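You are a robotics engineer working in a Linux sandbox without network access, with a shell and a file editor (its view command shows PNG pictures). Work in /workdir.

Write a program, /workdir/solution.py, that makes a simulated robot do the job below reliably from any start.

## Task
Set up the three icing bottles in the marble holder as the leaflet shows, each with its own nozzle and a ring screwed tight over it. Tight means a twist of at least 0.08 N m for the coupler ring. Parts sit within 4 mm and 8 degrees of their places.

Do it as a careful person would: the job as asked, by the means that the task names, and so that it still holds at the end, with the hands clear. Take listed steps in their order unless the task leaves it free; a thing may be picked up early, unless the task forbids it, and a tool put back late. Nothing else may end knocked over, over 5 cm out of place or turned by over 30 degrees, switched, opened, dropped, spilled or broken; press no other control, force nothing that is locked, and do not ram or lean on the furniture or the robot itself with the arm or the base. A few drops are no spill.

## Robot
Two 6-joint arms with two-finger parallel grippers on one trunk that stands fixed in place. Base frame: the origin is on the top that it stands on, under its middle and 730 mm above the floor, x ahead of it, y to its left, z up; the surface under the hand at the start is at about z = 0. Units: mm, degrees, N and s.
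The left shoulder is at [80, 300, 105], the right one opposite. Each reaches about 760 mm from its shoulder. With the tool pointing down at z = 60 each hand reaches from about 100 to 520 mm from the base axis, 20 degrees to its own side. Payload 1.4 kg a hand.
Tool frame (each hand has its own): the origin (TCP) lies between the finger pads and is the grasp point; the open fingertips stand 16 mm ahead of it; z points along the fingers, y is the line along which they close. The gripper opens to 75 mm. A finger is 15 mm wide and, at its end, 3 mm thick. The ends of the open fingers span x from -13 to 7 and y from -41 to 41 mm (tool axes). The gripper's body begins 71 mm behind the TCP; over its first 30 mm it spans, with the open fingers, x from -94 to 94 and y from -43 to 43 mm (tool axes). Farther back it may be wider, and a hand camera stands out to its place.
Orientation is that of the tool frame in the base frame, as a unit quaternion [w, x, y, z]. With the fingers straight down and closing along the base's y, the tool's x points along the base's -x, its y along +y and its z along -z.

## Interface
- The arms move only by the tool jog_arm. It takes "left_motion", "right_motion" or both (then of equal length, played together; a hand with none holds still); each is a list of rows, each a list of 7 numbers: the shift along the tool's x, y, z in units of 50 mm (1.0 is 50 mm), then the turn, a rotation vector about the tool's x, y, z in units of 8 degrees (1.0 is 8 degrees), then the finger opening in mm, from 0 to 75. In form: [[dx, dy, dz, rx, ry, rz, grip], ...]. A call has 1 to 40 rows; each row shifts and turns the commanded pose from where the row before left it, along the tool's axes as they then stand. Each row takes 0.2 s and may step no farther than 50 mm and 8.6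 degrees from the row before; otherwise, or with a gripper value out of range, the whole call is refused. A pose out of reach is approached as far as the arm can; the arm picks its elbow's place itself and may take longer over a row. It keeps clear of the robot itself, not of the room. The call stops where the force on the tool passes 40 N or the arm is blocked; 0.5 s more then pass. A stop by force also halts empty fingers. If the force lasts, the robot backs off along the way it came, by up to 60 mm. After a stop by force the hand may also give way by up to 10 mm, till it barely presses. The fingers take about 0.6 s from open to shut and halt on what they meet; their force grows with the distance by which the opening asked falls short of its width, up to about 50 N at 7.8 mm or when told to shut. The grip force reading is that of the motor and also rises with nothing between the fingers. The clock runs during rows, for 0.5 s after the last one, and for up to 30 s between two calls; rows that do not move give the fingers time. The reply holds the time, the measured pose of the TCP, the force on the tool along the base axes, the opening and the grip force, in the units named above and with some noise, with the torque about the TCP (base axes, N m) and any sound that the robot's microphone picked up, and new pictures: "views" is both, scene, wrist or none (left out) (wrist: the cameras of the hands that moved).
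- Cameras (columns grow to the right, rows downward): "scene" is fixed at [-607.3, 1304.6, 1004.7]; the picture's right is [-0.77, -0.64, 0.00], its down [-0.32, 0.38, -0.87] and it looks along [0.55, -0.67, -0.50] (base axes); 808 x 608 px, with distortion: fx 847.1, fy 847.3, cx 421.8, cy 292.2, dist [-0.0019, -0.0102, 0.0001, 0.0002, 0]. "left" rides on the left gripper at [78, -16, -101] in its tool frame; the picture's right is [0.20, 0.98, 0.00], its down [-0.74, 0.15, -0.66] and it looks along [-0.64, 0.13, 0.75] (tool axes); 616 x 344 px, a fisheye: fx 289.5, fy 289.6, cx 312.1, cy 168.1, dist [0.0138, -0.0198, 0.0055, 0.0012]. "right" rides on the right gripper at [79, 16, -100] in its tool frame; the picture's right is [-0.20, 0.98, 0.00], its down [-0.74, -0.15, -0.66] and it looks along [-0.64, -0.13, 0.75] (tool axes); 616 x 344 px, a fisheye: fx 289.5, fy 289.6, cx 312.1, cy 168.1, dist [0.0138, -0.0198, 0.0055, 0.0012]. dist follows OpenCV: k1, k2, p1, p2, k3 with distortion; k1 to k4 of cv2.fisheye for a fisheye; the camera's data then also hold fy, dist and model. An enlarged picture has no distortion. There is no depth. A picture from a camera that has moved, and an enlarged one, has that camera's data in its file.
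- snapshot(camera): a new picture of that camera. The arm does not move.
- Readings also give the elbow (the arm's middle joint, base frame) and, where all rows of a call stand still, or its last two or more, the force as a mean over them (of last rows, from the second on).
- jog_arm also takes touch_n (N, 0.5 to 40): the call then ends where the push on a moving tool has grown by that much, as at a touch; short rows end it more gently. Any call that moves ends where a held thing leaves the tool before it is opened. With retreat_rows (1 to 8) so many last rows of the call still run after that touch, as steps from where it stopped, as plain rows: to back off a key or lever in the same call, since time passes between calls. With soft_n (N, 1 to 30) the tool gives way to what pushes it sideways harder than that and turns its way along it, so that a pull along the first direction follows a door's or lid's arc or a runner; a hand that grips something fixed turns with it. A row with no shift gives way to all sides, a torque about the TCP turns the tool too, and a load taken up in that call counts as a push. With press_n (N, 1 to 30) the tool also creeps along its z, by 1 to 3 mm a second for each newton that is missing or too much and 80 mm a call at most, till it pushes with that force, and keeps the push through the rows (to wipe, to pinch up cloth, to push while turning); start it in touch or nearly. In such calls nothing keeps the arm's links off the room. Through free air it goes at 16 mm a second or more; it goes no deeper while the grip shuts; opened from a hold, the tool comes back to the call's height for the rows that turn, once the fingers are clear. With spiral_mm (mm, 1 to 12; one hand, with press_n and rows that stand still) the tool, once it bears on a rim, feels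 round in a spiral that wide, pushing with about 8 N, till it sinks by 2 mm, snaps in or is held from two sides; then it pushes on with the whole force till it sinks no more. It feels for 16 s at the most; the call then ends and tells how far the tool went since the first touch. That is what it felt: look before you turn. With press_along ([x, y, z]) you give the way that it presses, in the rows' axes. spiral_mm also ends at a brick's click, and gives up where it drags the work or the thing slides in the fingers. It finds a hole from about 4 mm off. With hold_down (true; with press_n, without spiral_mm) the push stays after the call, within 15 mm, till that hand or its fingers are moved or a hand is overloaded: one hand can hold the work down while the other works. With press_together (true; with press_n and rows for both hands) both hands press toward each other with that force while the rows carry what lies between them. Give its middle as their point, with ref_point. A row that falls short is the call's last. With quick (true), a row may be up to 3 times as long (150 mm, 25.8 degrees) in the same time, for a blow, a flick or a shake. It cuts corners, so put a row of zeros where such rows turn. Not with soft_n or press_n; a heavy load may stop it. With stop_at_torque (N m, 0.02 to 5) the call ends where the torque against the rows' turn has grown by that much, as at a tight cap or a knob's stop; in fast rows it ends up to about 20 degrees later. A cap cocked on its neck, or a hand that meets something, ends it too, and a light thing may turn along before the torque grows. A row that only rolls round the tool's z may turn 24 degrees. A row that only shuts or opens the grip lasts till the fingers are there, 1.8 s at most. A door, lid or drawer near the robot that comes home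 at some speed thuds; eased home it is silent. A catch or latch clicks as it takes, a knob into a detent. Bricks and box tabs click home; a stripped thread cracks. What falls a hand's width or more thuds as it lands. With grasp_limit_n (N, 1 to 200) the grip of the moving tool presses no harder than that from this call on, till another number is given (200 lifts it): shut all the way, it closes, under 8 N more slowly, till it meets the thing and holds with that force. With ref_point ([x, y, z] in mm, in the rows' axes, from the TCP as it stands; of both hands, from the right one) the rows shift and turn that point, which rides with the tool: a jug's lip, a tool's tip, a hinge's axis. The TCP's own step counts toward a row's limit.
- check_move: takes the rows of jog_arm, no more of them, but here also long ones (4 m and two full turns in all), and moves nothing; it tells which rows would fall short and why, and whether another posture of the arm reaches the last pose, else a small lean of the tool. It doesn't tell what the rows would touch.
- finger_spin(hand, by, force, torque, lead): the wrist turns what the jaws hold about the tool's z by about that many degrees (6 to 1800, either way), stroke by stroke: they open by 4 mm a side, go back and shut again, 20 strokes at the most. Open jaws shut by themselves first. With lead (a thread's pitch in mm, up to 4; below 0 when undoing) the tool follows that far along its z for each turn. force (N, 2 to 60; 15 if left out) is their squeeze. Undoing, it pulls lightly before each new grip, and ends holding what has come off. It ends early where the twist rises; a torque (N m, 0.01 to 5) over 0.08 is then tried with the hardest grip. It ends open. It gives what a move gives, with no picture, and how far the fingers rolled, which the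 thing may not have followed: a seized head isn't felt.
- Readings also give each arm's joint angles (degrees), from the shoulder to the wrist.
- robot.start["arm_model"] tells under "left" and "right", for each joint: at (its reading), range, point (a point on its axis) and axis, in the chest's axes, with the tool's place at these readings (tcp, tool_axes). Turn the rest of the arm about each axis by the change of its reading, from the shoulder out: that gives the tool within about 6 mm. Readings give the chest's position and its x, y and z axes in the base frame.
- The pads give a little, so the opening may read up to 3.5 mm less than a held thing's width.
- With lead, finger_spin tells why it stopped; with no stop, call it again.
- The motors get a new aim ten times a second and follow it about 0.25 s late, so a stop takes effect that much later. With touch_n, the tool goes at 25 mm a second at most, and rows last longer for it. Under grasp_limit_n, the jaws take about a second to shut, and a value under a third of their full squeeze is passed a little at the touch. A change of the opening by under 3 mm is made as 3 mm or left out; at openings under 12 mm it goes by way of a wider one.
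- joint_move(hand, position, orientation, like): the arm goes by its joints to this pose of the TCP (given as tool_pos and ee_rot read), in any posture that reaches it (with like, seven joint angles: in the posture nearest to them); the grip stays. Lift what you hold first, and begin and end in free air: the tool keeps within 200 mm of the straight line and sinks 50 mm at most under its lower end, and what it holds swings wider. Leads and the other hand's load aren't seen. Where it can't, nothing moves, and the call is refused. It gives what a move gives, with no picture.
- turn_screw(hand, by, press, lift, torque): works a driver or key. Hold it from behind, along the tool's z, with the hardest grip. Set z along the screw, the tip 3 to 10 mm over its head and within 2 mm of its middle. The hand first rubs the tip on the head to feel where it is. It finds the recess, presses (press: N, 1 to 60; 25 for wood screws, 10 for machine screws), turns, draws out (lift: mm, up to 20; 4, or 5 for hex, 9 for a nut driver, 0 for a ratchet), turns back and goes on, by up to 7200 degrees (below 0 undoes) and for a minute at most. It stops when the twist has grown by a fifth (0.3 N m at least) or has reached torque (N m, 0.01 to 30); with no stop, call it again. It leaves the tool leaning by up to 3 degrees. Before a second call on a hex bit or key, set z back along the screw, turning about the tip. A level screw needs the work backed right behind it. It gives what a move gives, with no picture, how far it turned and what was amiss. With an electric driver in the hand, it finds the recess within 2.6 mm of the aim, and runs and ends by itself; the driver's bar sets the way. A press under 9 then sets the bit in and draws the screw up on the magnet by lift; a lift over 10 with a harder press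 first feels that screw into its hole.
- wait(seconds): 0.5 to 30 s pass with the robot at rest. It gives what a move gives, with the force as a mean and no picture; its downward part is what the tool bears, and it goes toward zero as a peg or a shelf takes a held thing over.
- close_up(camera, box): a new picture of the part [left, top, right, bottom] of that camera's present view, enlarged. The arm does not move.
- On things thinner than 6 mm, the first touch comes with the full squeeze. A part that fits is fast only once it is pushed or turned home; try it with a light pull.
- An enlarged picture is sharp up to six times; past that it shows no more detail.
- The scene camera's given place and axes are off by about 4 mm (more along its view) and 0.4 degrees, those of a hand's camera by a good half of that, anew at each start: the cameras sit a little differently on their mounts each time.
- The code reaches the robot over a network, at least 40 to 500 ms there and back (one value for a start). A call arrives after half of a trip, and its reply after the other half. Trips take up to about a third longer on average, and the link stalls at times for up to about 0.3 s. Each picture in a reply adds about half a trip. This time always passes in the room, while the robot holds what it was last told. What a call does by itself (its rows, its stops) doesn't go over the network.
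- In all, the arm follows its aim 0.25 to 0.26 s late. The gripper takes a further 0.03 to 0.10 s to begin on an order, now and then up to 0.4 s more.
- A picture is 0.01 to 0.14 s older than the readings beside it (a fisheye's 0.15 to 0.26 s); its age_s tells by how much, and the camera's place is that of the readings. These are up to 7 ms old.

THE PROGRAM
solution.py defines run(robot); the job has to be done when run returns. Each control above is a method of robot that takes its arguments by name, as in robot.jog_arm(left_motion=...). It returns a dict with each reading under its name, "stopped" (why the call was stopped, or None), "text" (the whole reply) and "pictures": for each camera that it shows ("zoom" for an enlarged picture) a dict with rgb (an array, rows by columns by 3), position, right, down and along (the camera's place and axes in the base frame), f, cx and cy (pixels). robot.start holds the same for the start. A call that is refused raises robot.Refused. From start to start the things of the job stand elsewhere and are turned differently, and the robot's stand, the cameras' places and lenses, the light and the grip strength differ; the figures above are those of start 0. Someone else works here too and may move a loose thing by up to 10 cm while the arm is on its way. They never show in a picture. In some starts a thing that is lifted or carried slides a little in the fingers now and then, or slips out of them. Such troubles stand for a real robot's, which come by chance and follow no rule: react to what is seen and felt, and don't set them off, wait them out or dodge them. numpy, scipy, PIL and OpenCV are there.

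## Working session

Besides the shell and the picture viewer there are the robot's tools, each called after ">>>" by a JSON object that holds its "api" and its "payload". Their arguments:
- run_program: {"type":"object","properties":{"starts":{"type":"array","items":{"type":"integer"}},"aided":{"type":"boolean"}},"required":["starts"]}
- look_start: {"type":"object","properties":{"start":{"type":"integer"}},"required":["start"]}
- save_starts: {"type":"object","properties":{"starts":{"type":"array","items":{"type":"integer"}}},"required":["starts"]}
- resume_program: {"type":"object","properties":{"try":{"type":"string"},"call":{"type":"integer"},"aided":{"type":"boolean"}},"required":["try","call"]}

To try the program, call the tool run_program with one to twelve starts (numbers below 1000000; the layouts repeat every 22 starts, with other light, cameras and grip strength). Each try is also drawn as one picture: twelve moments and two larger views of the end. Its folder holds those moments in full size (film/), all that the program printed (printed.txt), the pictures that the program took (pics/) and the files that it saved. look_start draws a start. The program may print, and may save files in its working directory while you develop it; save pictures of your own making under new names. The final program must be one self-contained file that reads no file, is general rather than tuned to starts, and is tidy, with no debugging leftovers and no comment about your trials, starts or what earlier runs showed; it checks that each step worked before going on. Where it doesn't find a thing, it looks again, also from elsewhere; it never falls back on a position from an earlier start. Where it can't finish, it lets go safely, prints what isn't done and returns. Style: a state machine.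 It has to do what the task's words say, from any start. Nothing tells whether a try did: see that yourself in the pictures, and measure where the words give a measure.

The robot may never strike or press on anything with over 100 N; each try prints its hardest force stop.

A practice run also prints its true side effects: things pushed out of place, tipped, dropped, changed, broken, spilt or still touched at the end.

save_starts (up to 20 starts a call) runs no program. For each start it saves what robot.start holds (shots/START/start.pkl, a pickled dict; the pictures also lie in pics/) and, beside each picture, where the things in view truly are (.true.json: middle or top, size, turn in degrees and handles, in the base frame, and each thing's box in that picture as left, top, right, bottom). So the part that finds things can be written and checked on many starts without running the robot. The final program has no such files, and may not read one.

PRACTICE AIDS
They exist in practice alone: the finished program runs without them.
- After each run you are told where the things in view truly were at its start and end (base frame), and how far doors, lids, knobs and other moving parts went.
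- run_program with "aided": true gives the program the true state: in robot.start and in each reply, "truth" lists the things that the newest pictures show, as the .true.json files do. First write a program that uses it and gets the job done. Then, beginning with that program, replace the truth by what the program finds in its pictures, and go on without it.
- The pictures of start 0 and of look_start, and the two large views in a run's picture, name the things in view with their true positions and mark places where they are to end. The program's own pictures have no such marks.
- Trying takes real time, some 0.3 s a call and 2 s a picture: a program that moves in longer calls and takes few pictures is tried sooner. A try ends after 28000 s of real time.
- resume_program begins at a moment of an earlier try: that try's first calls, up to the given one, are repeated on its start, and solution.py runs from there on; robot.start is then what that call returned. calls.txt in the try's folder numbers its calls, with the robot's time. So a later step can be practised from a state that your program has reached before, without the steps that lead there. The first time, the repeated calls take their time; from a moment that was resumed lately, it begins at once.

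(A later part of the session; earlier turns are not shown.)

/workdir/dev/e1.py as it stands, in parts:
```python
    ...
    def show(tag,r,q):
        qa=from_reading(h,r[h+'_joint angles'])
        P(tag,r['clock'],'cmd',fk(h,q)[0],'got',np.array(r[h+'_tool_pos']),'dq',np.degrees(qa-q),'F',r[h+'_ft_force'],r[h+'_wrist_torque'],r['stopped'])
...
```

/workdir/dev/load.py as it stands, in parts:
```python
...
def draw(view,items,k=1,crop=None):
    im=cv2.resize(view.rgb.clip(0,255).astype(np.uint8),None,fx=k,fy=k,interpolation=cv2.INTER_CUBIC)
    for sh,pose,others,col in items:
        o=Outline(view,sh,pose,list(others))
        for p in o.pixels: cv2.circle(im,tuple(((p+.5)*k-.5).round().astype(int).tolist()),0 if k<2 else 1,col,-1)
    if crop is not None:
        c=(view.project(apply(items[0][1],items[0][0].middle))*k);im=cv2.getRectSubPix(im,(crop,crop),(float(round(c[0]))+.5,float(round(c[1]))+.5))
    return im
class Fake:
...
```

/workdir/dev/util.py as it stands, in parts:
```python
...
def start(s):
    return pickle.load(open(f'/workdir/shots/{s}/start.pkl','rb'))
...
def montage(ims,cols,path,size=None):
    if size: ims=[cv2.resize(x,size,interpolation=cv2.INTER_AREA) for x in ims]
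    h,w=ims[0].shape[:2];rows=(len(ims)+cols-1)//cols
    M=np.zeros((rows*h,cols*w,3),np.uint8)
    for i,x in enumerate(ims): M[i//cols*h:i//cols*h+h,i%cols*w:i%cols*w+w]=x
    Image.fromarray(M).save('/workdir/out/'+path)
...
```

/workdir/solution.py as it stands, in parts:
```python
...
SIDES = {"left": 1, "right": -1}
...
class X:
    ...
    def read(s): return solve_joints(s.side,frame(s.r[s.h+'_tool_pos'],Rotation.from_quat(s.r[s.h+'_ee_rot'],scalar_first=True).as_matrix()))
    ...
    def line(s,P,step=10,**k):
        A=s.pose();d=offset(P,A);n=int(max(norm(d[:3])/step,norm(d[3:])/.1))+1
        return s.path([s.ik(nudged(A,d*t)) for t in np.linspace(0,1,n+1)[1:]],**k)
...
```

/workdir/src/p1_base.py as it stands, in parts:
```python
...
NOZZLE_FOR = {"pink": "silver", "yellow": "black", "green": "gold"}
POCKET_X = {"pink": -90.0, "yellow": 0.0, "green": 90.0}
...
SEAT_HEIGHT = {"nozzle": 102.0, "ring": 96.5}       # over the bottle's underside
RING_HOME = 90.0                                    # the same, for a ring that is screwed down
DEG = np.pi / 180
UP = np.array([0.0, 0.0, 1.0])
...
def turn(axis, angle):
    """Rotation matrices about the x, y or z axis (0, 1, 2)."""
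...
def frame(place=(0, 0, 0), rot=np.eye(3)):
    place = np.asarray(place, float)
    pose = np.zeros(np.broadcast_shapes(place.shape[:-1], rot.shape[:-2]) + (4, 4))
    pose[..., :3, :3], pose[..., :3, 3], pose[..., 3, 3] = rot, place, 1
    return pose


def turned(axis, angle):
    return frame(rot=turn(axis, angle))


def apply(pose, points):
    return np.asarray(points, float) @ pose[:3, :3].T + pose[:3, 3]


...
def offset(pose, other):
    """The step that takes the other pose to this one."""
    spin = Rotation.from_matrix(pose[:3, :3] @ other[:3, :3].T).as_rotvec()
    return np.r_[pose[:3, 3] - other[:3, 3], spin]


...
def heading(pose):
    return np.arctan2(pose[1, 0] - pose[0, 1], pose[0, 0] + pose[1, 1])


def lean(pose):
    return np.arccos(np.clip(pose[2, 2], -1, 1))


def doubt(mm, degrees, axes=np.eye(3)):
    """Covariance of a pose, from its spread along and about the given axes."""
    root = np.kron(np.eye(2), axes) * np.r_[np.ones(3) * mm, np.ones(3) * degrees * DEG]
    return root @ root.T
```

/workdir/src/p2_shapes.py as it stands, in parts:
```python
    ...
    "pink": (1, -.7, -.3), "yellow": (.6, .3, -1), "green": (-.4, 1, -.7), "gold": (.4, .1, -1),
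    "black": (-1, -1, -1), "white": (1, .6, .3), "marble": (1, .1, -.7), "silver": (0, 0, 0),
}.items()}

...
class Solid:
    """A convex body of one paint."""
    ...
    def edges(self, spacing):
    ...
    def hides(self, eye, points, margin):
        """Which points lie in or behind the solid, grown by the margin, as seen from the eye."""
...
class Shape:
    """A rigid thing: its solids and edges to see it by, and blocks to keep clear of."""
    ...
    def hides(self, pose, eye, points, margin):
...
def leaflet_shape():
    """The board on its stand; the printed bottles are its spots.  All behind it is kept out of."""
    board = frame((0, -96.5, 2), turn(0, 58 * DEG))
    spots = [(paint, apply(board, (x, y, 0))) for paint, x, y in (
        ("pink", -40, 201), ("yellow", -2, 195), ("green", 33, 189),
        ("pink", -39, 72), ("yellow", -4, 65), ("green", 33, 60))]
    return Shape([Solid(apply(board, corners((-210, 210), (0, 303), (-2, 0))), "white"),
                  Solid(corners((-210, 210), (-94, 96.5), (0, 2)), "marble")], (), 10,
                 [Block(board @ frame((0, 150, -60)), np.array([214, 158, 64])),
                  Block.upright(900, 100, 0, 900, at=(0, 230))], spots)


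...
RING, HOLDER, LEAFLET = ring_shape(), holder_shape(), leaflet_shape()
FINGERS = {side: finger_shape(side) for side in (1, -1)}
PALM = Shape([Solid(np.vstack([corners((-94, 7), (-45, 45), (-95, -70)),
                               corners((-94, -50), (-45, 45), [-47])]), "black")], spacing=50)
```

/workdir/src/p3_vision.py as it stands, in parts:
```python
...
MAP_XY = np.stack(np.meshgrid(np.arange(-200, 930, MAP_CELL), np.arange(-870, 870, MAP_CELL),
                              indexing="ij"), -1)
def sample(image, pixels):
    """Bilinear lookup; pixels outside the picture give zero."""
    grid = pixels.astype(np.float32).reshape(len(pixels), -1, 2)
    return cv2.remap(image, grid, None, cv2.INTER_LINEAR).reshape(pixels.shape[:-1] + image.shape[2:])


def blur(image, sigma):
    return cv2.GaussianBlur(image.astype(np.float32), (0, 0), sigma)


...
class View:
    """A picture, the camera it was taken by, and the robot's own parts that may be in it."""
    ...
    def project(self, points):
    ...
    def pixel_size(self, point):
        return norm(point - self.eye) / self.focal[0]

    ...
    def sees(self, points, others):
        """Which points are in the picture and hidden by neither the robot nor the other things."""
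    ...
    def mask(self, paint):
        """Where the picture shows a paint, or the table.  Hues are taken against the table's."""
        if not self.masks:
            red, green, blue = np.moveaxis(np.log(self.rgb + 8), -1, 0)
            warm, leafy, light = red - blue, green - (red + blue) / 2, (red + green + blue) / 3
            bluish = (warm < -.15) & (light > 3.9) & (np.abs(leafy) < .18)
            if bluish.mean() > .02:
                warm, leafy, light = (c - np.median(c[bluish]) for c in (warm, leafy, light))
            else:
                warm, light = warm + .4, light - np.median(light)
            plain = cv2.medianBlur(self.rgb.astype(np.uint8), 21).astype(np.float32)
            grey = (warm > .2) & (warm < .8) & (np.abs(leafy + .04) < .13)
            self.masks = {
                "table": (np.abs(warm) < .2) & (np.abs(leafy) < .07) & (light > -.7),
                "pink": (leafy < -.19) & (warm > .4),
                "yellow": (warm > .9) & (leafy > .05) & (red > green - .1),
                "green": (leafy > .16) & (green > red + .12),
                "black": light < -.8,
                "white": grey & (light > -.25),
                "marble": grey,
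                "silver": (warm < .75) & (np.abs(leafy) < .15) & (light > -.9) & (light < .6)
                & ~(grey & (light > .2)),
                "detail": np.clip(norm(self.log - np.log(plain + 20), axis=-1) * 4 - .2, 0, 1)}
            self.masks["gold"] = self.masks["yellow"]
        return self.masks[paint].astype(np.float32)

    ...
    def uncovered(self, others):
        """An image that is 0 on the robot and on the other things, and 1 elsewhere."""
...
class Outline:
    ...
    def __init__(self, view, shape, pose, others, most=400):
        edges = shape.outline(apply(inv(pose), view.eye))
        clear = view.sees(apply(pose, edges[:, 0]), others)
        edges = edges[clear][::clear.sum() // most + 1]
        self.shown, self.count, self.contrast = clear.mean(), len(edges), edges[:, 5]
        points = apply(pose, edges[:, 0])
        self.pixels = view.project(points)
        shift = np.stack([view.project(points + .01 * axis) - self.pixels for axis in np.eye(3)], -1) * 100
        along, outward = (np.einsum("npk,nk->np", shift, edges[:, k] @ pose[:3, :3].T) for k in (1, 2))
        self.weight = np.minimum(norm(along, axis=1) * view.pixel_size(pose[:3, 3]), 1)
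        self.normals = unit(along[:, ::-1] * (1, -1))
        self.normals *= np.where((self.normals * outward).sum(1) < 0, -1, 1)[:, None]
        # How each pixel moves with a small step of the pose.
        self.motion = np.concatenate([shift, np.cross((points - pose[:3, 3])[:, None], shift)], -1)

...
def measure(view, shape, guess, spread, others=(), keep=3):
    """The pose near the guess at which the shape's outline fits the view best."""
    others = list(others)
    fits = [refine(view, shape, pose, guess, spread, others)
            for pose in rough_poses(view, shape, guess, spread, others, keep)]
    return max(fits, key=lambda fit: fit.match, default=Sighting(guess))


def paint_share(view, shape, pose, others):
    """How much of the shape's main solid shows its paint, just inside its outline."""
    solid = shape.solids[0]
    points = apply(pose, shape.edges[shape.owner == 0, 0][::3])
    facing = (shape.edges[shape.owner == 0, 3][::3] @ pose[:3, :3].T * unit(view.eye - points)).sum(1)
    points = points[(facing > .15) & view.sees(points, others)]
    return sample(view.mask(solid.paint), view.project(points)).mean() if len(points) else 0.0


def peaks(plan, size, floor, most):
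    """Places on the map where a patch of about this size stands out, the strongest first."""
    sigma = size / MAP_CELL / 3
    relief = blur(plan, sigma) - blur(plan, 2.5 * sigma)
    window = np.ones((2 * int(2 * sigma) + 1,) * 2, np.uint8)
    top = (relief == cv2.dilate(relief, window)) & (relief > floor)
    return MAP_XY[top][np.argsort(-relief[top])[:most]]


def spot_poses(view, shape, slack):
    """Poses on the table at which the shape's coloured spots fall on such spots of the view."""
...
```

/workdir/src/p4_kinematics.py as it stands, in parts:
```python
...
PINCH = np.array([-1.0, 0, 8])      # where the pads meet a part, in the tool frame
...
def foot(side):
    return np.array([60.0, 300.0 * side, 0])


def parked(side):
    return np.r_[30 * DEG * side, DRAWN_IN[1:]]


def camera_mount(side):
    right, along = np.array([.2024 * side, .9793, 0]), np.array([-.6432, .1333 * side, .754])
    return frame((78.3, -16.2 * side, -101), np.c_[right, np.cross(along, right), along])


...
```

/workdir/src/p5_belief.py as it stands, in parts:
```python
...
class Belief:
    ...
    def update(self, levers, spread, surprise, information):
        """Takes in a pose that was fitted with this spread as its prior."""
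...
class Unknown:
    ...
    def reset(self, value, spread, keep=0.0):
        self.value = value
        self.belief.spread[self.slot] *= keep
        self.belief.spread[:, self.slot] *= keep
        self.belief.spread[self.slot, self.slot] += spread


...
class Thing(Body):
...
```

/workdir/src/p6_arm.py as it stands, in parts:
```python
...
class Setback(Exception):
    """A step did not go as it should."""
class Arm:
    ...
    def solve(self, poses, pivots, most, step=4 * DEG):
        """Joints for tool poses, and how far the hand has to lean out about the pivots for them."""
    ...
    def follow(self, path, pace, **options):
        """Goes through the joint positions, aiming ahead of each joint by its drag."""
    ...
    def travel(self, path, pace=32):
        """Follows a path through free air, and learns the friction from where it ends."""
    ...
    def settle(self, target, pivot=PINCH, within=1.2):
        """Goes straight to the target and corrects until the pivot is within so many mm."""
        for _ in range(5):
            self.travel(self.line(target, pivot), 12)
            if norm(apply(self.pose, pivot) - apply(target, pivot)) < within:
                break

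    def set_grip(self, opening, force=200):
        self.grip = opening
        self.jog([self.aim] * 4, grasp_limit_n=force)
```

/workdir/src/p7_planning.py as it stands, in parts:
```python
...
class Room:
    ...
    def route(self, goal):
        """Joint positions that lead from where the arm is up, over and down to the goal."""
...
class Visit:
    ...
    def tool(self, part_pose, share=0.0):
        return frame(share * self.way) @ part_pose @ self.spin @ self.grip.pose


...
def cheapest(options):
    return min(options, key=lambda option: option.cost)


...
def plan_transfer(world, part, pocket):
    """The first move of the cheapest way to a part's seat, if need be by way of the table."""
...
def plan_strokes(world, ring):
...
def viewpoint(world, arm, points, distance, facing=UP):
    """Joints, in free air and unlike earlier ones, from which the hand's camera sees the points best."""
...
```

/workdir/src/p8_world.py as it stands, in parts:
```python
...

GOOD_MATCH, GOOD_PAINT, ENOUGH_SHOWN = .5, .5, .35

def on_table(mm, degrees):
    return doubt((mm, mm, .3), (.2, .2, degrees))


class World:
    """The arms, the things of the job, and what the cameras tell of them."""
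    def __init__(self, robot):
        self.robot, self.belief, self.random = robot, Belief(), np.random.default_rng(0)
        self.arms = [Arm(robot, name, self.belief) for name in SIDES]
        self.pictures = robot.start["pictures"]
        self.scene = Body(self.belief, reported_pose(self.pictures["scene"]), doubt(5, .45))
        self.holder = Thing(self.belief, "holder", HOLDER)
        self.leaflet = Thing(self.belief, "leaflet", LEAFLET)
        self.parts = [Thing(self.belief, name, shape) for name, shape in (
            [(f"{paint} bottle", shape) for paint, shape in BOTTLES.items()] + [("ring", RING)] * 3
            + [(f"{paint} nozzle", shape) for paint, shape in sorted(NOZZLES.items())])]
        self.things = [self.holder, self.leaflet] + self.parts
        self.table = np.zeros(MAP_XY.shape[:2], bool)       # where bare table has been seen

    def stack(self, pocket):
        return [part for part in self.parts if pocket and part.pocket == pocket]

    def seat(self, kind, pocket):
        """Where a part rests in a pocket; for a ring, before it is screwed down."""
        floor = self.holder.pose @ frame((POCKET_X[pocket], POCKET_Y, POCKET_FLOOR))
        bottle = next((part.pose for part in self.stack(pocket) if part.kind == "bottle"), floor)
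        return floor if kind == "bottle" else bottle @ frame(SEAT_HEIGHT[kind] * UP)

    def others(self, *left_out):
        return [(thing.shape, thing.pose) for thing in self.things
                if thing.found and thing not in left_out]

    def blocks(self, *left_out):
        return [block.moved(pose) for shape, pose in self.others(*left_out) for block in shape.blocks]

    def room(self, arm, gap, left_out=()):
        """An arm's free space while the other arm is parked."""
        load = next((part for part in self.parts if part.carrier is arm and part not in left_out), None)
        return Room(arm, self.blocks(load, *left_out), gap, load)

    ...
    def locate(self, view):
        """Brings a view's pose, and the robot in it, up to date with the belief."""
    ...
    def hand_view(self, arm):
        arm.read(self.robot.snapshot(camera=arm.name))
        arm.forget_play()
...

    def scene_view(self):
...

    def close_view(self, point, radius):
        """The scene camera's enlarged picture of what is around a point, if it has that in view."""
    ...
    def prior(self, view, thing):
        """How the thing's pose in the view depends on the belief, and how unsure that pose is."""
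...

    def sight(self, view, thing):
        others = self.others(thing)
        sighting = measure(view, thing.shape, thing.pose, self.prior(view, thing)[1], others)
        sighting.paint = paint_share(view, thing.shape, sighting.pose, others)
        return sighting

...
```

```bash
cd /workdir; python - <<'EOF'
p='src/p3_vision.py';s=open(p).read()
a=s.index("def paint_share(");b=s.index("def peaks(")
s=s[:a]+'''def paint_share(view, shape, pose, others):
    """How much of the shape's main solid shows its paint."""
    main, *rest = shape.solids
    points = .8 * shape.edges[shape.owner == 0, 0][::3] + .2 * main.points.mean(0)
    for solid in rest:
        points = points[~solid.hides(apply(inv(pose), view.eye), points, 0)]
    points = apply(pose, points)[view.sees(apply(pose, points), others)]
    return sample(view.mask(main.paint), view.project(points)).mean() if len(points) > 8 else 1.0


'''+s[b:]
s=s.replace('''            self.masks["gold"] = self.masks["yellow"]
''','''            self.masks.update(gold=self.masks["yellow"], paper=~self.masks["table"])
''')
s=s.replace('''        self.shown, self.count, self.contrast''','''        self.shown, self.count, self.contrast''')
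open(p,'w').write(s)
p='src/p2_shapes.py';s=open(p).read()
s=s.replace('(0, 303), (-2, 0))), "white")','(0, 303), (-2, 0))), "paper")').replace('"silver": (0, 0, 0),','"silver": (0, 0, 0),\n    "paper": (1, .6, .3),')
s=s.replace('''PALM = Shape''','''OPEN_FINGERS = Shape([Solid(solid.points + (0, 37.5 * side, 0), "black")
                      for side, finger in FINGERS.items() for solid in finger.solids])
PALM = Shape''')
open(p,'w').write(s)
p='src/p1_base.py';s=open(p).read()
a=s.index("def doubt(")
s=s[:a]+'''def doubt(mm, degrees, lever=np.zeros(3)):
    """Covariance of a pose that shifts, and turns about a point that lies a lever behind it."""
    root = np.eye(6)
    root[:3, 3:] = np.cross(np.eye(3), lever).T
    root = root * np.r_[np.ones(3) * mm, np.ones(3) * degrees * DEG]
    return root @ root.T


'''
open(p,'w').write(s)

p='src/p8_world.py';s=open(p).read()
a=s.index("    def sight(")
s=s[:a]+'''    def sight(self, view, thing, others):
        sighting = measure(view, thing.shape, thing.pose, self.prior(view, thing)[1], others)
        sighting.paint = paint_share(view, thing.shape, sighting.pose, others)
        return sighting

    def accept(self, view, thing, sighting):
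        surprise = offset(sighting.pose, thing.pose)
        self.belief.update(*self.prior(view, thing), surprise, sighting.information)
        self.locate(view)

    def observe(self, view, thing):
        """Measures a thing where it should be.  Says whether it is there; None if it can't show."""
        if thing.shape.radius < 11 * view.pixel_size(thing.pose[:3, 3]):
            return None
        sighting = self.sight(view, thing, self.others(thing))
        if sighting.shown < ENOUGH_SHOWN:
            return None
        if sighting.match < GOOD_MATCH or sighting.paint < GOOD_PAINT:
            return False
        self.accept(view, thing, sighting)
        return True

    def find_mount(self, view, arm):
        """Learns how the camera sits on the hand from where it shows the open fingers."""
        self.probe.shape = OPEN_FINGERS
        self.probe.put(frame(), doubt(.1, .1), arm)
        view.locate(arm.camera.pose)
        sighting = self.sight(view, self.probe, [(PALM, arm.pose)])
        if sighting.match > GOOD_MATCH:
            self.accept(view, self.probe, sighting)
        self.locate(view)

    def guesses(self, view, thing):
        """Poses on the table at which the view shows something of the thing's colour and size."""
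        if thing.shape.spots:
            return spot_poses(view, thing.shape, 14)
        solid = thing.shape.solids[0]
        cue = view.mask("detail" if solid.paint == "silver" else solid.paint)
        plan = view.plan(cue * view.uncovered(self.others(thing)), solid.points[:, 2].mean())
        places = np.pad(peaks(plan, np.ptp(solid.points[:, 0]), .05, 60), ((0, 0), (0, 1)))
        return [frame(place) for place in places[self.possible(places, thing)]
                if thing.shape.radius > 11 * view.pixel_size(place)][:6]

    def possible(self, places, *left_out):
        """Which places on the table are within reach and not taken."""
        near = np.min([norm(places - foot(arm.side), axis=-1) for arm in self.arms], 0) < 800
        free = np.min([block.distance(places + 5 * UP) for block in self.blocks(*left_out) + FIXTURES], 0)
        return near & (free > 4)

    def discover(self, view, thing):
        """Looks over the whole view for a thing whose place is not known."""
        spread, found = on_table(10, 26 if thing.kind == "bottle" else 3), []
        self.probe.shape = thing.shape
        for guess in self.guesses(view, thing):
            self.probe.put(guess, spread)
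            sighting = self.sight(view, self.probe, self.others(thing))
            if sighting.shown > .45 and sighting.match > SURE_MATCH and sighting.paint > GOOD_PAINT:
                found.append((guess, sighting))
        if found:
            guess, sighting = max(found, key=lambda item: item[1].match * item[1].shown**.2)
            thing.put(guess, spread)
            self.accept(view, thing, sighting)
        return bool(found)

    def study(self, view):
        """Checks all known things in a view and looks for the others.  Returns what it saw."""
        verdicts = {thing: self.observe(view, thing) for thing in self.things if thing.found}
        for thing in self.things:
            if not thing.found or (verdicts[thing] is False and not thing.pocket and not thing.carrier):
                verdicts[thing] = self.discover(view, thing)
        clear = view.uncovered(self.others())
        self.table |= view.plan(clear * view.mask("table"), 0) > .5
        distance = norm(np.dstack([MAP_XY, 0 * self.table]) - view.eye, axis=-1)
        self.searched += view.plan(clear, 0) * np.clip(2 - distance / view.focal[0], 0, 1)
        return verdicts

    def unsearched(self, around, spread):
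        """Some places where a missing thing may be: near the table seen so far, and little looked at."""
        places = np.dstack([MAP_XY, 0 * self.table])[::5, ::5]
        weight = np.exp(-2 * self.searched[::5, ::5]) * np.minimum(blur(self.table[::5, ::5], 4), .3)**2
        weight = (weight + 1e-6) * self.possible(places)
        weight *= np.exp(-norm(places - around, axis=-1) / spread)
        return self.random.choice(places.reshape(-1, 3), 80, p=weight.ravel() / weight.sum())


'''
s=s.replace("GOOD_MATCH, GOOD_PAINT, ENOUGH_SHOWN = .5, .5, .35","GOOD_MATCH, SURE_MATCH, GOOD_PAINT, ENOUGH_SHOWN = .5, .62, .4, .25")
s=s.replace("# where bare table has been seen\n","# where bare table has been seen\n        self.searched = np.zeros(MAP_XY.shape[:2])          # how well each place has been looked at\n        self.probe = Thing(self.belief, \"probe\", RING)      # stands in for a thing to try a pose\n")
open(p,'w').write(s)
EOF
cat > src/p9_job.py <<'EOF'
# ----------------------------------------------------------------------------------- job

MOST_SETBACKS = 30
# Heights over its seat by which a part goes down; it is lined up at the first.
DESCENT = {"bottle": (35, 20, 0), "nozzle": (16, 0), "ring": (54, 38, 18, 7, 0)}
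THREAD_TURN = 720 * DEG


def in_fingers(pose):
    """How unsure a held part's pose is: it can slide between the pads and swing about them."""
    return doubt((3, .5, 3), (1, 5, 1), pose[:3, 3] - PINCH)


class Job:
    """The state machine.  Each state is a method that returns the next state."""

    def __init__(self, robot):
        self.robot, self.world = robot, World(robot)
        self.move = None        # the transfer under way
        self.ring = None        # the ring being screwed
        self.tight = set()      # pockets whose ring is tight
        self.setbacks = 0

    def run(self):
        state = self.raise_hands
        while state:
            try:
                state = state()
            except (Setback, self.robot.Refused) as trouble:
                print(f"While in {state.__name__}: {trouble}")
                self.setbacks += 1
                state = self.recover if self.setbacks < MOST_SETBACKS else None

    # ---- common moves

    def go(self, arm, joints):
        for other in self.world.arms:
            if other is not arm:
                self.park(other)
        arm.travel(self.world.room(arm, arm.gap).route(joints))

    def go_to(self, arm, pose, pivot=PINCH):
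        joints, leans = arm.solve(pose[None], apply(pose, pivot)[None], 35 * DEG, DEG)
        if np.isinf(leans[0]):
            raise Setback(f"the {arm.name} arm does not reach its place")
        self.go(arm, joints[0])

    def park(self, arm):
        if np.abs(arm.joints - parked(arm.side)).max() > 6 * DEG:
            arm.travel(self.world.room(arm, arm.gap).route(parked(arm.side)))

    def look_at(self, points, distance, arms=None):
        """Takes the hand that sees the points best to where it does, and returns its view."""
        score, joints, arm = max(((*viewpoint(self.world, arm, points, distance), arm)
                                  for arm in arms or self.world.arms), key=lambda option: option[0])
        if score <= 0:
            raise Setback("no hand can look there")
        arm.viewpoints.append(joints)
        self.go(arm, joints)
        return self.world.hand_view(arm)

    def missing(self):
        return [thing for thing in [self.world.holder] + self.world.parts if not thing.found]

    # ---- finding things

    def raise_hands(self):
        for arm in self.world.arms:
            self.world.find_mount(self.world.hand_view(arm), arm)
            arm.travel([*arm.line(frame(170 * UP) @ arm.pose), parked(arm.side)])
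        return self.survey

    def survey(self):
        world = self.world
        world.study(world.scene_view())
        for x, y in itertools.product((180, 540), (0, 400, -400)):
            view = world.close_view(np.array([x, y, 20]), 250) if self.missing() else None
            if view:
                world.study(view)
        return self.calibrate

    def calibrate(self):
        world = self.world
        if world.holder.found:
            for arm in world.arms:
                for distance in (380, 300, 240):
                    points = apply(world.holder.pose, HOLDER.points)
                    world.study(self.look_at(points, distance, [arm]))
        return self.search

    def search(self):
        for attempt in range(14):
            if not self.missing():
                return self.choose
            self.world.study(self.look_at(self.world.unsearched(np.array([300, 0, 0]), 400), 330))
        raise Setback("not found: " + ", ".join(thing.name for thing in self.missing()))

    # ---- moving a part

    def choose(self):
        world = self.world
        pockets = sorted(POCKET_X, key=lambda pocket: -min(
            norm(world.seat("bottle", pocket)[:3, 3] - foot(side)) for side in SIDES.values()))
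        self.ring = next((part for part in world.parts if part.kind == "ring" and part.pocket
                          and part.pocket not in self.tight), None)
        if self.ring:
            return self.screw
        step = min(len(world.stack(pocket)) for pocket in pockets)
        if step == 3:
            return self.inspect
        for pocket in pockets:
            if len(world.stack(pocket)) == step:
                name = (f"{pocket} bottle", f"{NOZZLE_FOR[pocket]} nozzle", "ring")[step]
                self.move = cheapest(plan_transfer(world, part, pocket) for part in world.parts
                                     if part.name == name and not part.pocket)
                if np.isfinite(self.move.cost):
                    return self.approach
        raise Setback(f"no hand can bring the {self.move.part.name} to its place")

    def approach(self):
        world, part, pick = self.world, self.move.part, self.move.pick
        arm, planned = pick.arm, part.pose
        self.go_to(arm, pick.tool(planned, 1))
        arm.set_grip(pick.grip.opening)
        if world.study(world.hand_view(arm))[part] is False:
            part.found = False
            return self.search
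        change = offset(part.pose, planned)
        if norm(change[:3]) > 12 or norm(change[3:]) > 10 * DEG:
            return self.choose
        arm.settle(pick.tool(part.pose, .4), within=4)
        if not world.observe(world.hand_view(arm), part):
            part.found = False
            raise Setback(f"the {part.name} is not where it was")
        arm.settle(pick.tool(part.pose, .1), within=2.5)
        arm.settle(pick.tool(part.pose))
        return self.grasp

    def check_hold(self):
        grip, arm = self.move.pick.grip, self.move.pick.arm
        if not grip.width - 5 < arm.gap < grip.width + 3:
            raise Setback(f"the {self.move.part.name} is not held well: the opening is {arm.gap} mm")

    def measure_hold(self):
        """Looks how the part sits in the fingers and where the things around its seat are."""
        world, part, arm = self.world, self.move.part, self.move.pick.arm
        view = world.hand_view(arm)
        self.check_hold()
        part.reset(part.value, in_fingers(part.value))
        seen = world.observe(view, part)
        for thing in [world.holder] + world.stack(self.move.pocket):
            world.observe(view, thing)
        return seen

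    def grasp(self):
        part, pick = self.move.part, self.move.pick
        pick.arm.set_grip(0, pick.grip.force)
        self.check_hold()
        held = inv(pick.grip.pose)
        part.put(held, in_fingers(held), pick.arm)
        pick.arm.travel(pick.arm.line(frame(40 * UP) @ pick.arm.pose), 12)
        self.measure_hold()
        return self.carry

    def over_target(self, height):
        """The tool's pose that has the held part so high over its target, and the pivot for it."""
        move = self.move
        if move.pocket:
            move.target = self.world.seat(move.part.kind, move.pocket)
        return frame(height * UP) @ move.target @ move.place.spin @ inv(move.part.value), move.part.value[:3, 3]

    def carry(self):
        self.go_to(self.move.place.arm, *self.over_target(self.move.place.way[2] + 8))
        return self.insert

    def insert(self):
        move, arm = self.move, self.move.place.arm
        first, *heights = DESCENT[move.part.kind] if move.pocket else (20, 0)
        self.measure_hold()
        for _ in range(3):
            arm.settle(*self.over_target(first))
            self.measure_hold()
            if norm((move.part.pose - move.target)[:2, 3]) < 1.5:
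                break
        for height in heights:
            arm.follow(arm.line(*self.over_target(height - 1.5)), 6)
            if (move.part.pose - move.target)[2, 3] > height + 1.5:
                pose, pivot = self.over_target(height - 3)
                spiral = [radius * turn(2, radius * 2.5)[:, 0] for radius in np.arange(1, 6, .35)]
                arm.follow([arm.line(frame(shift) @ pose, pivot)[-1] for shift in spiral + [0 * UP]], 2)
            self.check_hold()
            if (move.part.pose - move.target)[2, 3] > height + 4:
                arm.travel(arm.line(*self.over_target(first + 10)), 12)
                raise Setback(f"the {move.part.name} does not go down")
        return self.release

    def release(self):
        world, move, part, arm = self.world, self.move, self.move.part, self.move.place.arm
        arm.set_grip(move.pick.grip.width + 18)
        part.put(move.target @ move.place.spin, doubt(2, 3) if move.pocket else on_table(4, 8))
        part.pocket = move.pocket
        arm.travel(arm.line(frame(move.place.way) @ arm.pose), 12)
        world.observe(world.hand_view(arm), part)
        return self.choose

    # ---- screwing

    def screw(self):
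        world, ring = self.world, self.ring
        ring.reset(world.seat("ring", ring.pocket), doubt(1.5, 1))
        strokes = plan_strokes(world, ring)
        visit, arm = strokes.visit, strokes.visit.arm
        self.go_to(arm, visit.tool(ring.pose, 1))
        arm.set_grip(visit.grip.opening)
        for share in (.5, 0):
            view = world.hand_view(arm)
            for thing in [world.holder] + world.stack(ring.pocket):
                world.observe(view, thing)
            axis = frame(ring.pose[:3, 3], turn(2, heading(ring.pose)))
            arm.settle(visit.tool(axis, share))
        done, angle = 0.0, 0.0

        def swing(start, end):
            sunk = (SEAT_HEIGHT["ring"] - RING_HOME) * min(done / THREAD_TURN, 1)
            poses = np.array([visit.tool(frame(-sunk * UP) @ axis @ turned(2, a)) for a in np.linspace(start, end, 16)])
            return arm.solve(poses, poses[:, :3, 3] + poses[:, :3, :3] @ PINCH, 20 * DEG, .5 * DEG)[0]

        while done < THREAD_TURN + 2 * np.pi:
            arm.travel(swing(angle, strokes.back))
            arm.set_grip(0, visit.grip.force)
            before = arm.pose
            stopped = arm.follow(swing(strokes.back, strokes.forth), 26, stop_at_torque=.2)
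            angle = strokes.back + offset(arm.pose, before)[5]
            done += strokes.back - angle
            if stopped:
                arm.follow(swing(angle, angle - 9 * DEG), 8)
                self.tight.add(ring.pocket)
            arm.set_grip(visit.grip.opening)
            if stopped:
                break
        arm.travel(swing(angle, 0))
        arm.travel(arm.line(visit.tool(axis, 1)), 16)
        ring.reset(frame(-6 * UP) @ ring.pose, doubt((1, 1, 4), 2))
        view = world.hand_view(arm)
        for thing in [world.holder] + world.stack(ring.pocket):
            world.observe(view, thing)
        print("turned", done / DEG)
        self.tight.add(ring.pocket)
        return self.choose

    def inspect(self):
        for arm in self.world.arms:
            self.park(arm)

    def recover(self):
        return None


def run(robot):
    Job(robot).run()
EOF
cat > dev/wrap.py <<'EOF'


# ======================= development wrapper (not part of the solution)
import pickle as _pk, time as _time, traceback as _tb, os as _os
np.set_printoptions(precision=1,suppress=True,linewidth=220)
_log=open('log.txt','w');_S={'truth':[],'n':0,'clock':0,'views':0,'job':None,'note':[]}
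def _L(*a): _print(*a,file=_log,flush=True)
_print=print
def print(*a): _L('PRINT',*a)
def _true(th,pose):
    c=[t for t in _S['truth'] if all(k in t['name'] for k in th.name.split())]
    if not c: return None
    return min(c,key=lambda t:norm(t['centre']-apply(pose,th.shape.middle)))
def _err(th,pose=None):
    pose=th.pose if pose is None else pose;t=_true(th,pose)
    if t is None: return '?'
    dy=(heading(pose)/DEG-t['yaw']+45)%90-45 if th.kind in('bottle','holder','leaflet') else 0
    return '%s y%.0f lean %.0f/%s'%(apply(pose,th.shape.middle)-t['centre'],dy,lean(pose)/DEG,t.get('tilt'))
class _Robot:
    def __init__(s,r): s.r=r;s.start=r.start;s.Refused=r.Refused;_S['truth']=r.start.get('truth',[]);_os.makedirs('views',exist_ok=True)
    def __getattr__(s,n):
        def call(**k):
            r=getattr(s.r,n)(**k);_S['n']+=1;_S['clock']=r.get('clock',_S['clock'])
            if r.get('pictures'):
                _S['pic']=list(r['pictures'].values())[0]
                if 'truth' in r: _S['truth']=r['truth']
            if n=='jog_arm':
                h='left' if 'left_motion' in k else 'right'
                _L('   #%d %.0fs %s %drows'%(_S['n'],r['clock'],h[0],len(k[h+'_motion'])),r[h+'_tool_pos'],'F',r[h+'_ft_force'],'Tz',r[h+'_wrist_torque'][2],'gap',r[h+'_finger_gap'],'STOP '+r['stopped'] if r['stopped'] else '',*['SOUND %s'%r[x] for x in r if 'sound' in x or 'heard' in x])
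            return r
        return call
def _wrap(cls,name,after):
    f=getattr(cls,name)
    def g(self,*a,**k):
        r=f(self,*a,**k);after(self,r,*a);return r
    g.__name__=name;setattr(cls,name,g)
def _view(w,v,*a):
    if v is None: return
    _S['views']+=1;v.id=_S['views'];_L('  VIEW %d call %d'%(v.id,_S['n']),'scene' if v.camera is w.scene else v.camera.carrier.name)
    p=dict(_S['pic']);p['rgb']=cv2.imencode('.png',p['rgb'])[1]
    _pk.dump(dict(pic=p,lens=v.lens,scale=v.focal[0]/p['f'],cam='scene' if v.camera is w.scene else v.camera.carrier.name,truth=_S['truth'],spread=w.belief.spread.astype(np.float64),values=[u.value for u in w.belief.unknowns],state=_S.get('state'),
        things=[(t.found,t.pocket,t.carrier and t.carrier.name) for t in w.things],arms=[(a.reading,a.gap) for a in w.arms]),open('views/%03d.pkl'%v.id,'wb'))
for _n in('hand_view','scene_view','close_view'): _wrap(World,_n,_view)
def _sight(w,s,v,th,*a): _S['last']=s
_wrap(World,'sight',_sight)
def _obs(w,r,v,th,*a):
    s=_S.pop('last',None)
    if s and s.shown>0: _L('    OBS',th.name,'H' if th.carrier else 'P' if th.pocket else 'T',r,'m%.2f s%.2f p%.2f'%(s.match,s.shown,s.paint),'d%.0f'%norm(th.pose[:3,3]-v.eye),_err(th))
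_wrap(World,'observe',_obs)
_wrap(World,'accept',lambda w,r,v,th,s,*a:_S.update(acc=s))
_wrap(World,'discover',lambda w,r,v,th,*a:r and _L('    FOUND',th.name,'m%.2f s%.2f p%.2f'%(_S['acc'].match,_S['acc'].shown,_S['acc'].paint),th.pose[:3,3],_err(th)))
_wrap(World,'find_mount',lambda w,r,v,a:_L('    MOUNT m%.2f'%_S['last'].match,offset(a.camera.value,camera_mount(a.side))*[1,1,1,57,57,57]))
def _state(name):
    f=getattr(Job,name)
    def g(self):
        m=self.move;_S['state']=name;x=''
        if name=='approach': x='%s %s tilt %.0f w%.0f cost %.1f -> %s %s'%(m.part.name,m.pick.arm.name,np.arctan2(-m.pick.grip.pose[2,0],-m.pick.grip.pose[2,2])/DEG,m.pick.grip.width,m.cost,m.pocket,m.target[:3,3])
        _L('STATE',name,'call',_S['n'],'cpu %.0f'%_time.process_time(),x)
        return f(self)
    g.__name__=name;setattr(Job,name,g)
for _n in('raise_hands','survey','calibrate','search','choose','approach','grasp','carry','insert','release','verify','screw','engage','tighten','unscrew','inspect','recover','finish','give_up','put_back'):
    if hasattr(Job,_n): _state(_n)
def run(robot):
    j=Job(_Robot(robot))
    try: j.run()
    except Exception: _L('CRASH',_tb.format_exc());_print('CRASH')
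    _L('END tight',len(j.tight),'setbacks',j.setbacks,'cpu %.0f'%_time.process_time(),[(a.zero.value/DEG,a.drag/DEG) for a in j.world.arms])
    _print('tight',len(j.tight),'setbacks',j.setbacks)
EOF
cat > build.sh <<'EOF'
#!/bin/sh
cd /workdir
if [ "$1" = final ]; then cat src/p*.py > solution.py; else cat src/p*.py dev/wrap.py > solution.py; fi
python -m py_compile solution.py
EOF
chmod +x build.sh; ./build.sh; df -h /workdir | tail -1
```

```text
/dev/vda        252G  2.0G   80G   3% /
```

>>> {"api": "run_program", "payload": {"starts": [34], "aided": true}}

```text
start 34: the program ran to its end; ended at 1 s after 1 calls; force stops 0; side effects: none; picture: runs/010_start34/film.png
truly, at the start (base frame, mm): marble bottle holder middle [335.0, 163.0, 19.0], turned 7.0 degrees; pink icing bottle middle [400.0, 421.0, 56.0], turned 1.0 degrees; silver star nozzle middle [463.0, 58.0, 21.0], turned 42.0 degrees; yellow icing bottle middle [126.0, 501.0, 56.0], turned 43.0 degrees; black round nozzle middle [413.0, -119.0, 21.0], turned -17.0 degrees; green icing bottle middle [440.0, 323.0, 56.0], turned -149.0 degrees; gold fluted nozzle middle [465.0, -106.0, 21.0], turned -167.0 degrees; coupler ring middle [468.0, -189.0, 9.0], turned 87.0 degrees; coupler ring middle [384.0, 42.0, 9.0], turned -112.0 degrees; coupler ring middle [155.0, -111.0, 9.0], turned 24.0 degrees; leaflet middle [660.0, 210.0, 133.0], turned -89.0 degrees
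truly, at the end (base frame, mm): marble bottle holder middle [335.0, 163.0, 19.0], turned 7.0 degrees; pink icing bottle middle [400.0, 421.0, 56.0], turned 1.0 degrees; silver star nozzle middle [463.0, 58.0, 21.0], turned 42.0 degrees; yellow icing bottle middle [126.0, 501.0, 56.0], turned 43.0 degrees; black round nozzle middle [413.0, -119.0, 21.0], turned -17.0 degrees; green icing bottle middle [440.0, 323.0, 56.0], turned -149.0 degrees; gold fluted nozzle middle [465.0, -106.0, 21.0], turned -167.0 degrees; coupler ring middle [468.0, -189.0, 9.0], turned 87.0 degrees; coupler ring middle [384.0, 42.0, 9.0], turned -112.0 degrees; coupler ring middle [155.0, -111.0, 9.0], turned 24.0 degrees; leaflet middle [660.0, 210.0, 133.0], turned -89.0 degrees
CRASH
tight 0 setbacks 0
```

```bash
cd /workdir; grep -vE '^   #|OBS|VIEW' runs/010*/log.txt | cut -c1-200 | head -70
```

```text
STATE raise_hands call 0 cpu 0 
CRASH Traceback (most recent call last):
  File "solution.py", line 1647, in run
    try: j.run()
         ~~~~~^^
  File "solution.py", line 1350, in run
    state = state()
  File "solution.py", line 1641, in g
    return f(self)
  File "solution.py", line 1391, in raise_hands
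    self.world.find_mount(self.world.hand_view(arm), arm)
                          ~~~~~~~~~~~~~~~~~~~~^^^^^
  File "solution.py", line 1617, in g
    r=f(self,*a,**k);after(self,r,*a);return r
  File "solution.py", line 1207, in hand_view
    arm.read(self.robot.snapshot(camera=arm.name))
    ~~~~~~~~^^^^^^^^^^^^^^^^^^^^^^^^^^^^^^^^^^^^^^
  File "solution.py", line 769, in read
    rot = Rotation.from_quat(np.roll(self.sensed("ee_rot"), -1)).as_matrix()
                                     ~~~~~~~~~~~^^^^^^^^^^
  File "solution.py", line 775, in sensed
    return self.reply[f"{self.name}_{what}"]
           ~~~~~~~~~~^^^^^^^^^^^^^^^^^^^^^^^
KeyError: 'left_ee_rot'

END tight 0 setbacks 0 cpu 0 [(array([0., 0., 0., 0., 0., 0.]), array([0.2, 0.6, 0.4, 0.3, 0.3, 0.3])), (array([0., 0., 0., 0., 0., 0.]), array([0.2, 0.6, 0.4, 0.3, 0.3, 0.3]))]
```

```bash
cd /workdir; sed -i 's/        arm.read(self.robot.snapshot(camera=arm.name))/        arm.jog([arm.aim], views="wrist")/' src/p8_world.py; ./build.sh
```

```text
(no output)
```

>>> {"api": "run_program", "payload": {"starts": [34], "aided": true}}

```text
start 34: the program ran to its end; ended at 98 s after 37 calls; force stops 0; side effects: none; picture: runs/011_start34/film.png
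truly, at the start (base frame, mm): marble bottle holder middle [335.0, 163.0, 19.0], turned 7.0 degrees; pink icing bottle middle [400.0, 421.0, 56.0], turned 1.0 degrees; silver star nozzle middle [463.0, 58.0, 21.0], turned 42.0 degrees; yellow icing bottle middle [126.0, 501.0, 56.0], turned 43.0 degrees; black round nozzle middle [413.0, -119.0, 21.0], turned -17.0 degrees; green icing bottle middle [440.0, 323.0, 56.0], turned -149.0 degrees; gold fluted nozzle middle [465.0, -106.0, 21.0], turned -167.0 degrees; coupler ring middle [468.0, -189.0, 9.0], turned 87.0 degrees; coupler ring middle [384.0, 42.0, 9.0], turned -112.0 degrees; coupler ring middle [155.0, -111.0, 9.0], turned 24.0 degrees; leaflet middle [660.0, 210.0, 133.0], turned -89.0 degrees
truly, at the end (base frame, mm): marble bottle holder middle [335.0, 163.0, 19.0], turned 7.0 degrees; pink icing bottle middle [400.0, 421.0, 56.0], turned 1.0 degrees; silver star nozzle middle [463.0, 58.0, 21.0], turned 42.0 degrees; yellow icing bottle middle [126.0, 501.0, 56.0], turned 43.0 degrees; black round nozzle middle [413.0, -119.0, 21.0], turned -17.0 degrees; green icing bottle middle [510.0, 318.0, 21.0], turned -71.0 degrees; gold fluted nozzle middle [465.0, -106.0, 21.0], turned -167.0 degrees; coupler ring middle [468.0, -189.0, 9.0], turned 87.0 degrees; coupler ring middle [384.0, 42.0, 9.0], turned -112.0 degrees; coupler ring middle [155.0, -111.0, 9.0], turned 24.0 degrees; leaflet middle [663.0, 209.0, 133.0], turned -90.0 degrees
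tight 0 setbacks 1
```

```bash
cd /workdir; grep -vE '^   #|OBS|VIEW' runs/011*/log.txt | cut -c1-200 | head -70
```

```text
STATE raise_hands call 0 cpu 0 
    MOUNT m0.70 [-0.4  0.5  0.1  0.1  0.2  0.1]
    MOUNT m0.65 [-2.6 -1.6 -0.7 -0.2  0.1 -0.1]
STATE survey call 4 cpu 1 
    FOUND holder m0.98 s1.00 p0.95 [333.5 177.7  -0. ] [-1.5 14.8 -0. ] y1 lean 0/0
    FOUND leaflet m1.00 s0.79 p1.00 [644.3 224.1   0. ] ?
    FOUND pink bottle m0.86 s0.63 p1.00 [389.1 437.2  -0. ] [-10.9  16.2  -0. ] y0 lean 0/0
    FOUND green bottle m0.84 s1.00 p0.91 [427.8 337.6  -0. ] [-12.2  14.5  -0. ] y-1 lean 0/0
    FOUND black nozzle m1.00 s1.00 p0.94 [ 402.2 -103.4    0. ] [-10.8  15.6   0. ] y0 lean 0/0
    FOUND gold nozzle m1.00 s1.00 p0.43 [453.9 -89.3  -0. ] [-11.1  16.7  -0. ] y0 lean 0/0
    FOUND silver nozzle m0.80 s1.00 p0.58 [ 458.3 -172.7    0. ] [  -4.7 -230.7    0. ] y0 lean 0/0
    FOUND ring m0.98 s1.00 p0.84 [144.  -98.8   0. ] [-11.   12.2   0. ] y0 lean 0/0
    FOUND ring m0.97 s1.00 p0.83 [372.3  57.5   0. ] [-11.7  15.5   0. ] y0 lean 0/0
    FOUND ring m0.96 s0.81 p0.97 [ 455.8 -171.4    0. ] [-12.2  17.6   0. ] y0 lean 0/0
STATE calibrate call 11 cpu 7 
    FOUND silver nozzle m0.78 s0.54 p0.71 [-67.2  -3.2  -0. ] [-530.2  -61.2   -0. ] y0 lean 0/0
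    FOUND yellow bottle m0.91 s1.00 p0.85 [120.7 513.4   0.1] [-5.3 12.4  0.1] y-4 lean 0/0
STATE search call 24 cpu 12 
STATE choose call 24 cpu 12 
STATE approach call 24 cpu 12 green bottle left tilt 20 w42 cost 0.1 -> green [423.6 187.6   9.5]
STATE grasp call 33 cpu 13 
STATE carry call 36 cpu 14 
PRINT While in carry: the left arm was stopped: stopped in row 5 (left hand): the held thing left the tool; the commanded pose is now the measured one
STATE recover call 37 cpu 14 
END tight 0 setbacks 1 cpu 14 [(array([-0.2,  0.1, -0.6,  1.3,  3. , -0.1]), array([0.2, 0.6, 0.5, 0.2, 0.4, 0.2])), (array([ 1.4,  0.3, -0.5, -1.6, -1.2,  1.8]), array([0.2, 0.5, 0.4, 0.3, 0.4, 0.3])
```

```bash
cd /workdir; sed -n '/STATE approach/,$p' runs/011*/log.txt | cut -c1-200 | head -50; cat > dev/show.py <<'EOF'
from load import *
def restore(run,i):
    d=pickle.load(open(glob.glob(f'/workdir/runs/{run}*/views/{i:03d}.pkl')[0],'rb'))
    w=World(Fake(start(0)));A={a.name:a for a in w.arms}
    n=min(len(d['spread']),len(w.belief.spread));w.belief.spread[:n,:n]=d['spread'][:n,:n]
    for u,v in zip(w.belief.unknowns,d['values']): u.value=v
    for t,(f,p,c) in zip(w.things,d['things']): t.found,t.pocket,t.carrier=f,p,A.get(c)
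    for a,(q,g) in zip(w.arms,d['arms']): a.reading=q;a.reply=dict(a.reply);a.reply[a.name+'_finger_gap']=g
    p=d['pic'];p['rgb']=cv2.imdecode(p['rgb'],1)
    v=w.locate(View(w.scene if d['cam']=='scene' else A[d['cam']].camera,p,d['lens'],d['scale']))
    return w,v,d
def picture(run,i,plain=False,k=1):
    w,v,d=restore(run,i)
    if not plain:
        for t in w.things:
            if t.found: w.observe(v,t)
    im=draw(v,[] if plain else [(t.shape,t.pose,w.others(t),(255,0,0)) for t in w.things if t.found],k)
    cv2.putText(im,f"{i} {d['state']}",(4,16),0,.55,(255,255,0),2);return im
if __name__=='__main__':
    a=sys.argv[1:];plain='-p' in a;a=[x for x in a if x!='-p'];ims=[]
    for x in a:
        if '_' in x: run=x
        else: ims.append(picture(run,int(x),plain,2 if len(a)==2 else 1))
    if len(ims)==1: montage(ims,1,'a.png')
    else: montage(ims,2 if len(ims)<7 else 3,'a.png',(616,344) if len(ims)<7 else (462,258))
EOF
rm -f out/a.png; cd dev; python show.py 011_ 10 12 13 16 17 18
```

```text
STATE approach call 24 cpu 12 green bottle left tilt 20 w42 cost 0.1 -> green [423.6 187.6   9.5]
   #25 71s r 18rows [218.7, -396.7, 290.6] F [-0.2, 0.0, -0.5] Tz -0.01 gap 75.0 
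   #26 74s l 11rows [421.2, 315.0, 149.5] F [1.0, 0.0, 1.2] Tz 0.01 gap 75.0 
   #27 77s l 4rows [421.2, 315.2, 149.3] F [-0.1, -0.3, -0.3] Tz 0.0 gap 70.0 
   #28 78s l 1rows [421.2, 315.2, 149.3] F [-0.5, 0.2, 0.4] Tz 0.0 gap 70.0 
  VIEW 16 call 28 left
    OBS leaflet T True m0.87 s0.45 p1.00 d396 [-1.6 11.6 -3.2] y0 lean 1/0
    OBS pink bottle T True m0.87 s1.00 p0.96 d290 [-3.4 10.6 -0.2] y1 lean 1/0
    OBS green bottle T True m0.87 s0.89 p1.00 d258 [-1.4 10.4 -0.4] y-0 lean 0/0
   #29 81s l 7rows [433.0, 319.4, 102.3] F [0.4, 0.1, -1.5] Tz -0.01 gap 70.0 
   #30 82s l 1rows [433.0, 319.4, 102.3] F [-0.7, -1.3, 0.3] Tz 0.01 gap 70.0 
  VIEW 17 call 30 left
    OBS green bottle T True m0.76 s1.00 p1.00 d212 [-1.  10.5 -0.4] y-0 lean 0/0
   #31 84s l 4rows [437.6, 323.7, 81.0] F [0.6, -0.2, -0.1] Tz -0.02 gap 70.0 
   #32 86s l 3rows [440.4, 324.2, 74.8] F [-0.5, -0.5, 0.0] Tz 0.01 gap 70.0 
   #33 88s l 3rows [440.0, 324.5, 74.4] F [0.7, 0.6, 0.1] Tz 0.02 gap 70.0 
STATE grasp call 33 cpu 13 
   #34 91s l 4rows [440.2, 324.4, 74.4] F [-1.1, -0.6, -0.2] Tz -0.01 gap 42.0 
   #35 93s l 6rows [436.7, 324.8, 108.5] F [0.5, -0.2, -0.8] Tz 0.02 gap 42.0 
   #36 94s l 1rows [436.8, 324.3, 108.4] F [0.6, -0.4, -1.8] Tz -0.01 gap 42.0 
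  VIEW 18 call 36 left
    OBS green bottle H True m0.74 s0.87 p0.99 d182 [0.5 9.3 1.5] y-1 lean 4/2
STATE carry call 36 cpu 14 
   #37 98s l 14rows [439.8, 321.5, 232.3] F [-0.5, 0.2, -1.7] Tz 0.0 gap 19.5 STOP stopped in row 5 (left hand): the held thing left the tool; the commanded pose is now the measured one
PRINT While in carry: the left arm was stopped: stopped in row 5 (left hand): the held thing left the tool; the commanded pose is now the measured one
STATE recover call 37 cpu 14 
END tight 0 setbacks 1 cpu 14 [(array([-0.2,  0.1, -0.6,  1.3,  3. , -0.1]), array([0.2, 0.6, 0.5, 0.2, 0.4, 0.2])), (array([ 1.4,  0.3, -0.5, -1.6, -1.2,  1.8]), array([0.2, 0.5, 0.4, 0.3, 0.4, 0.3])
```

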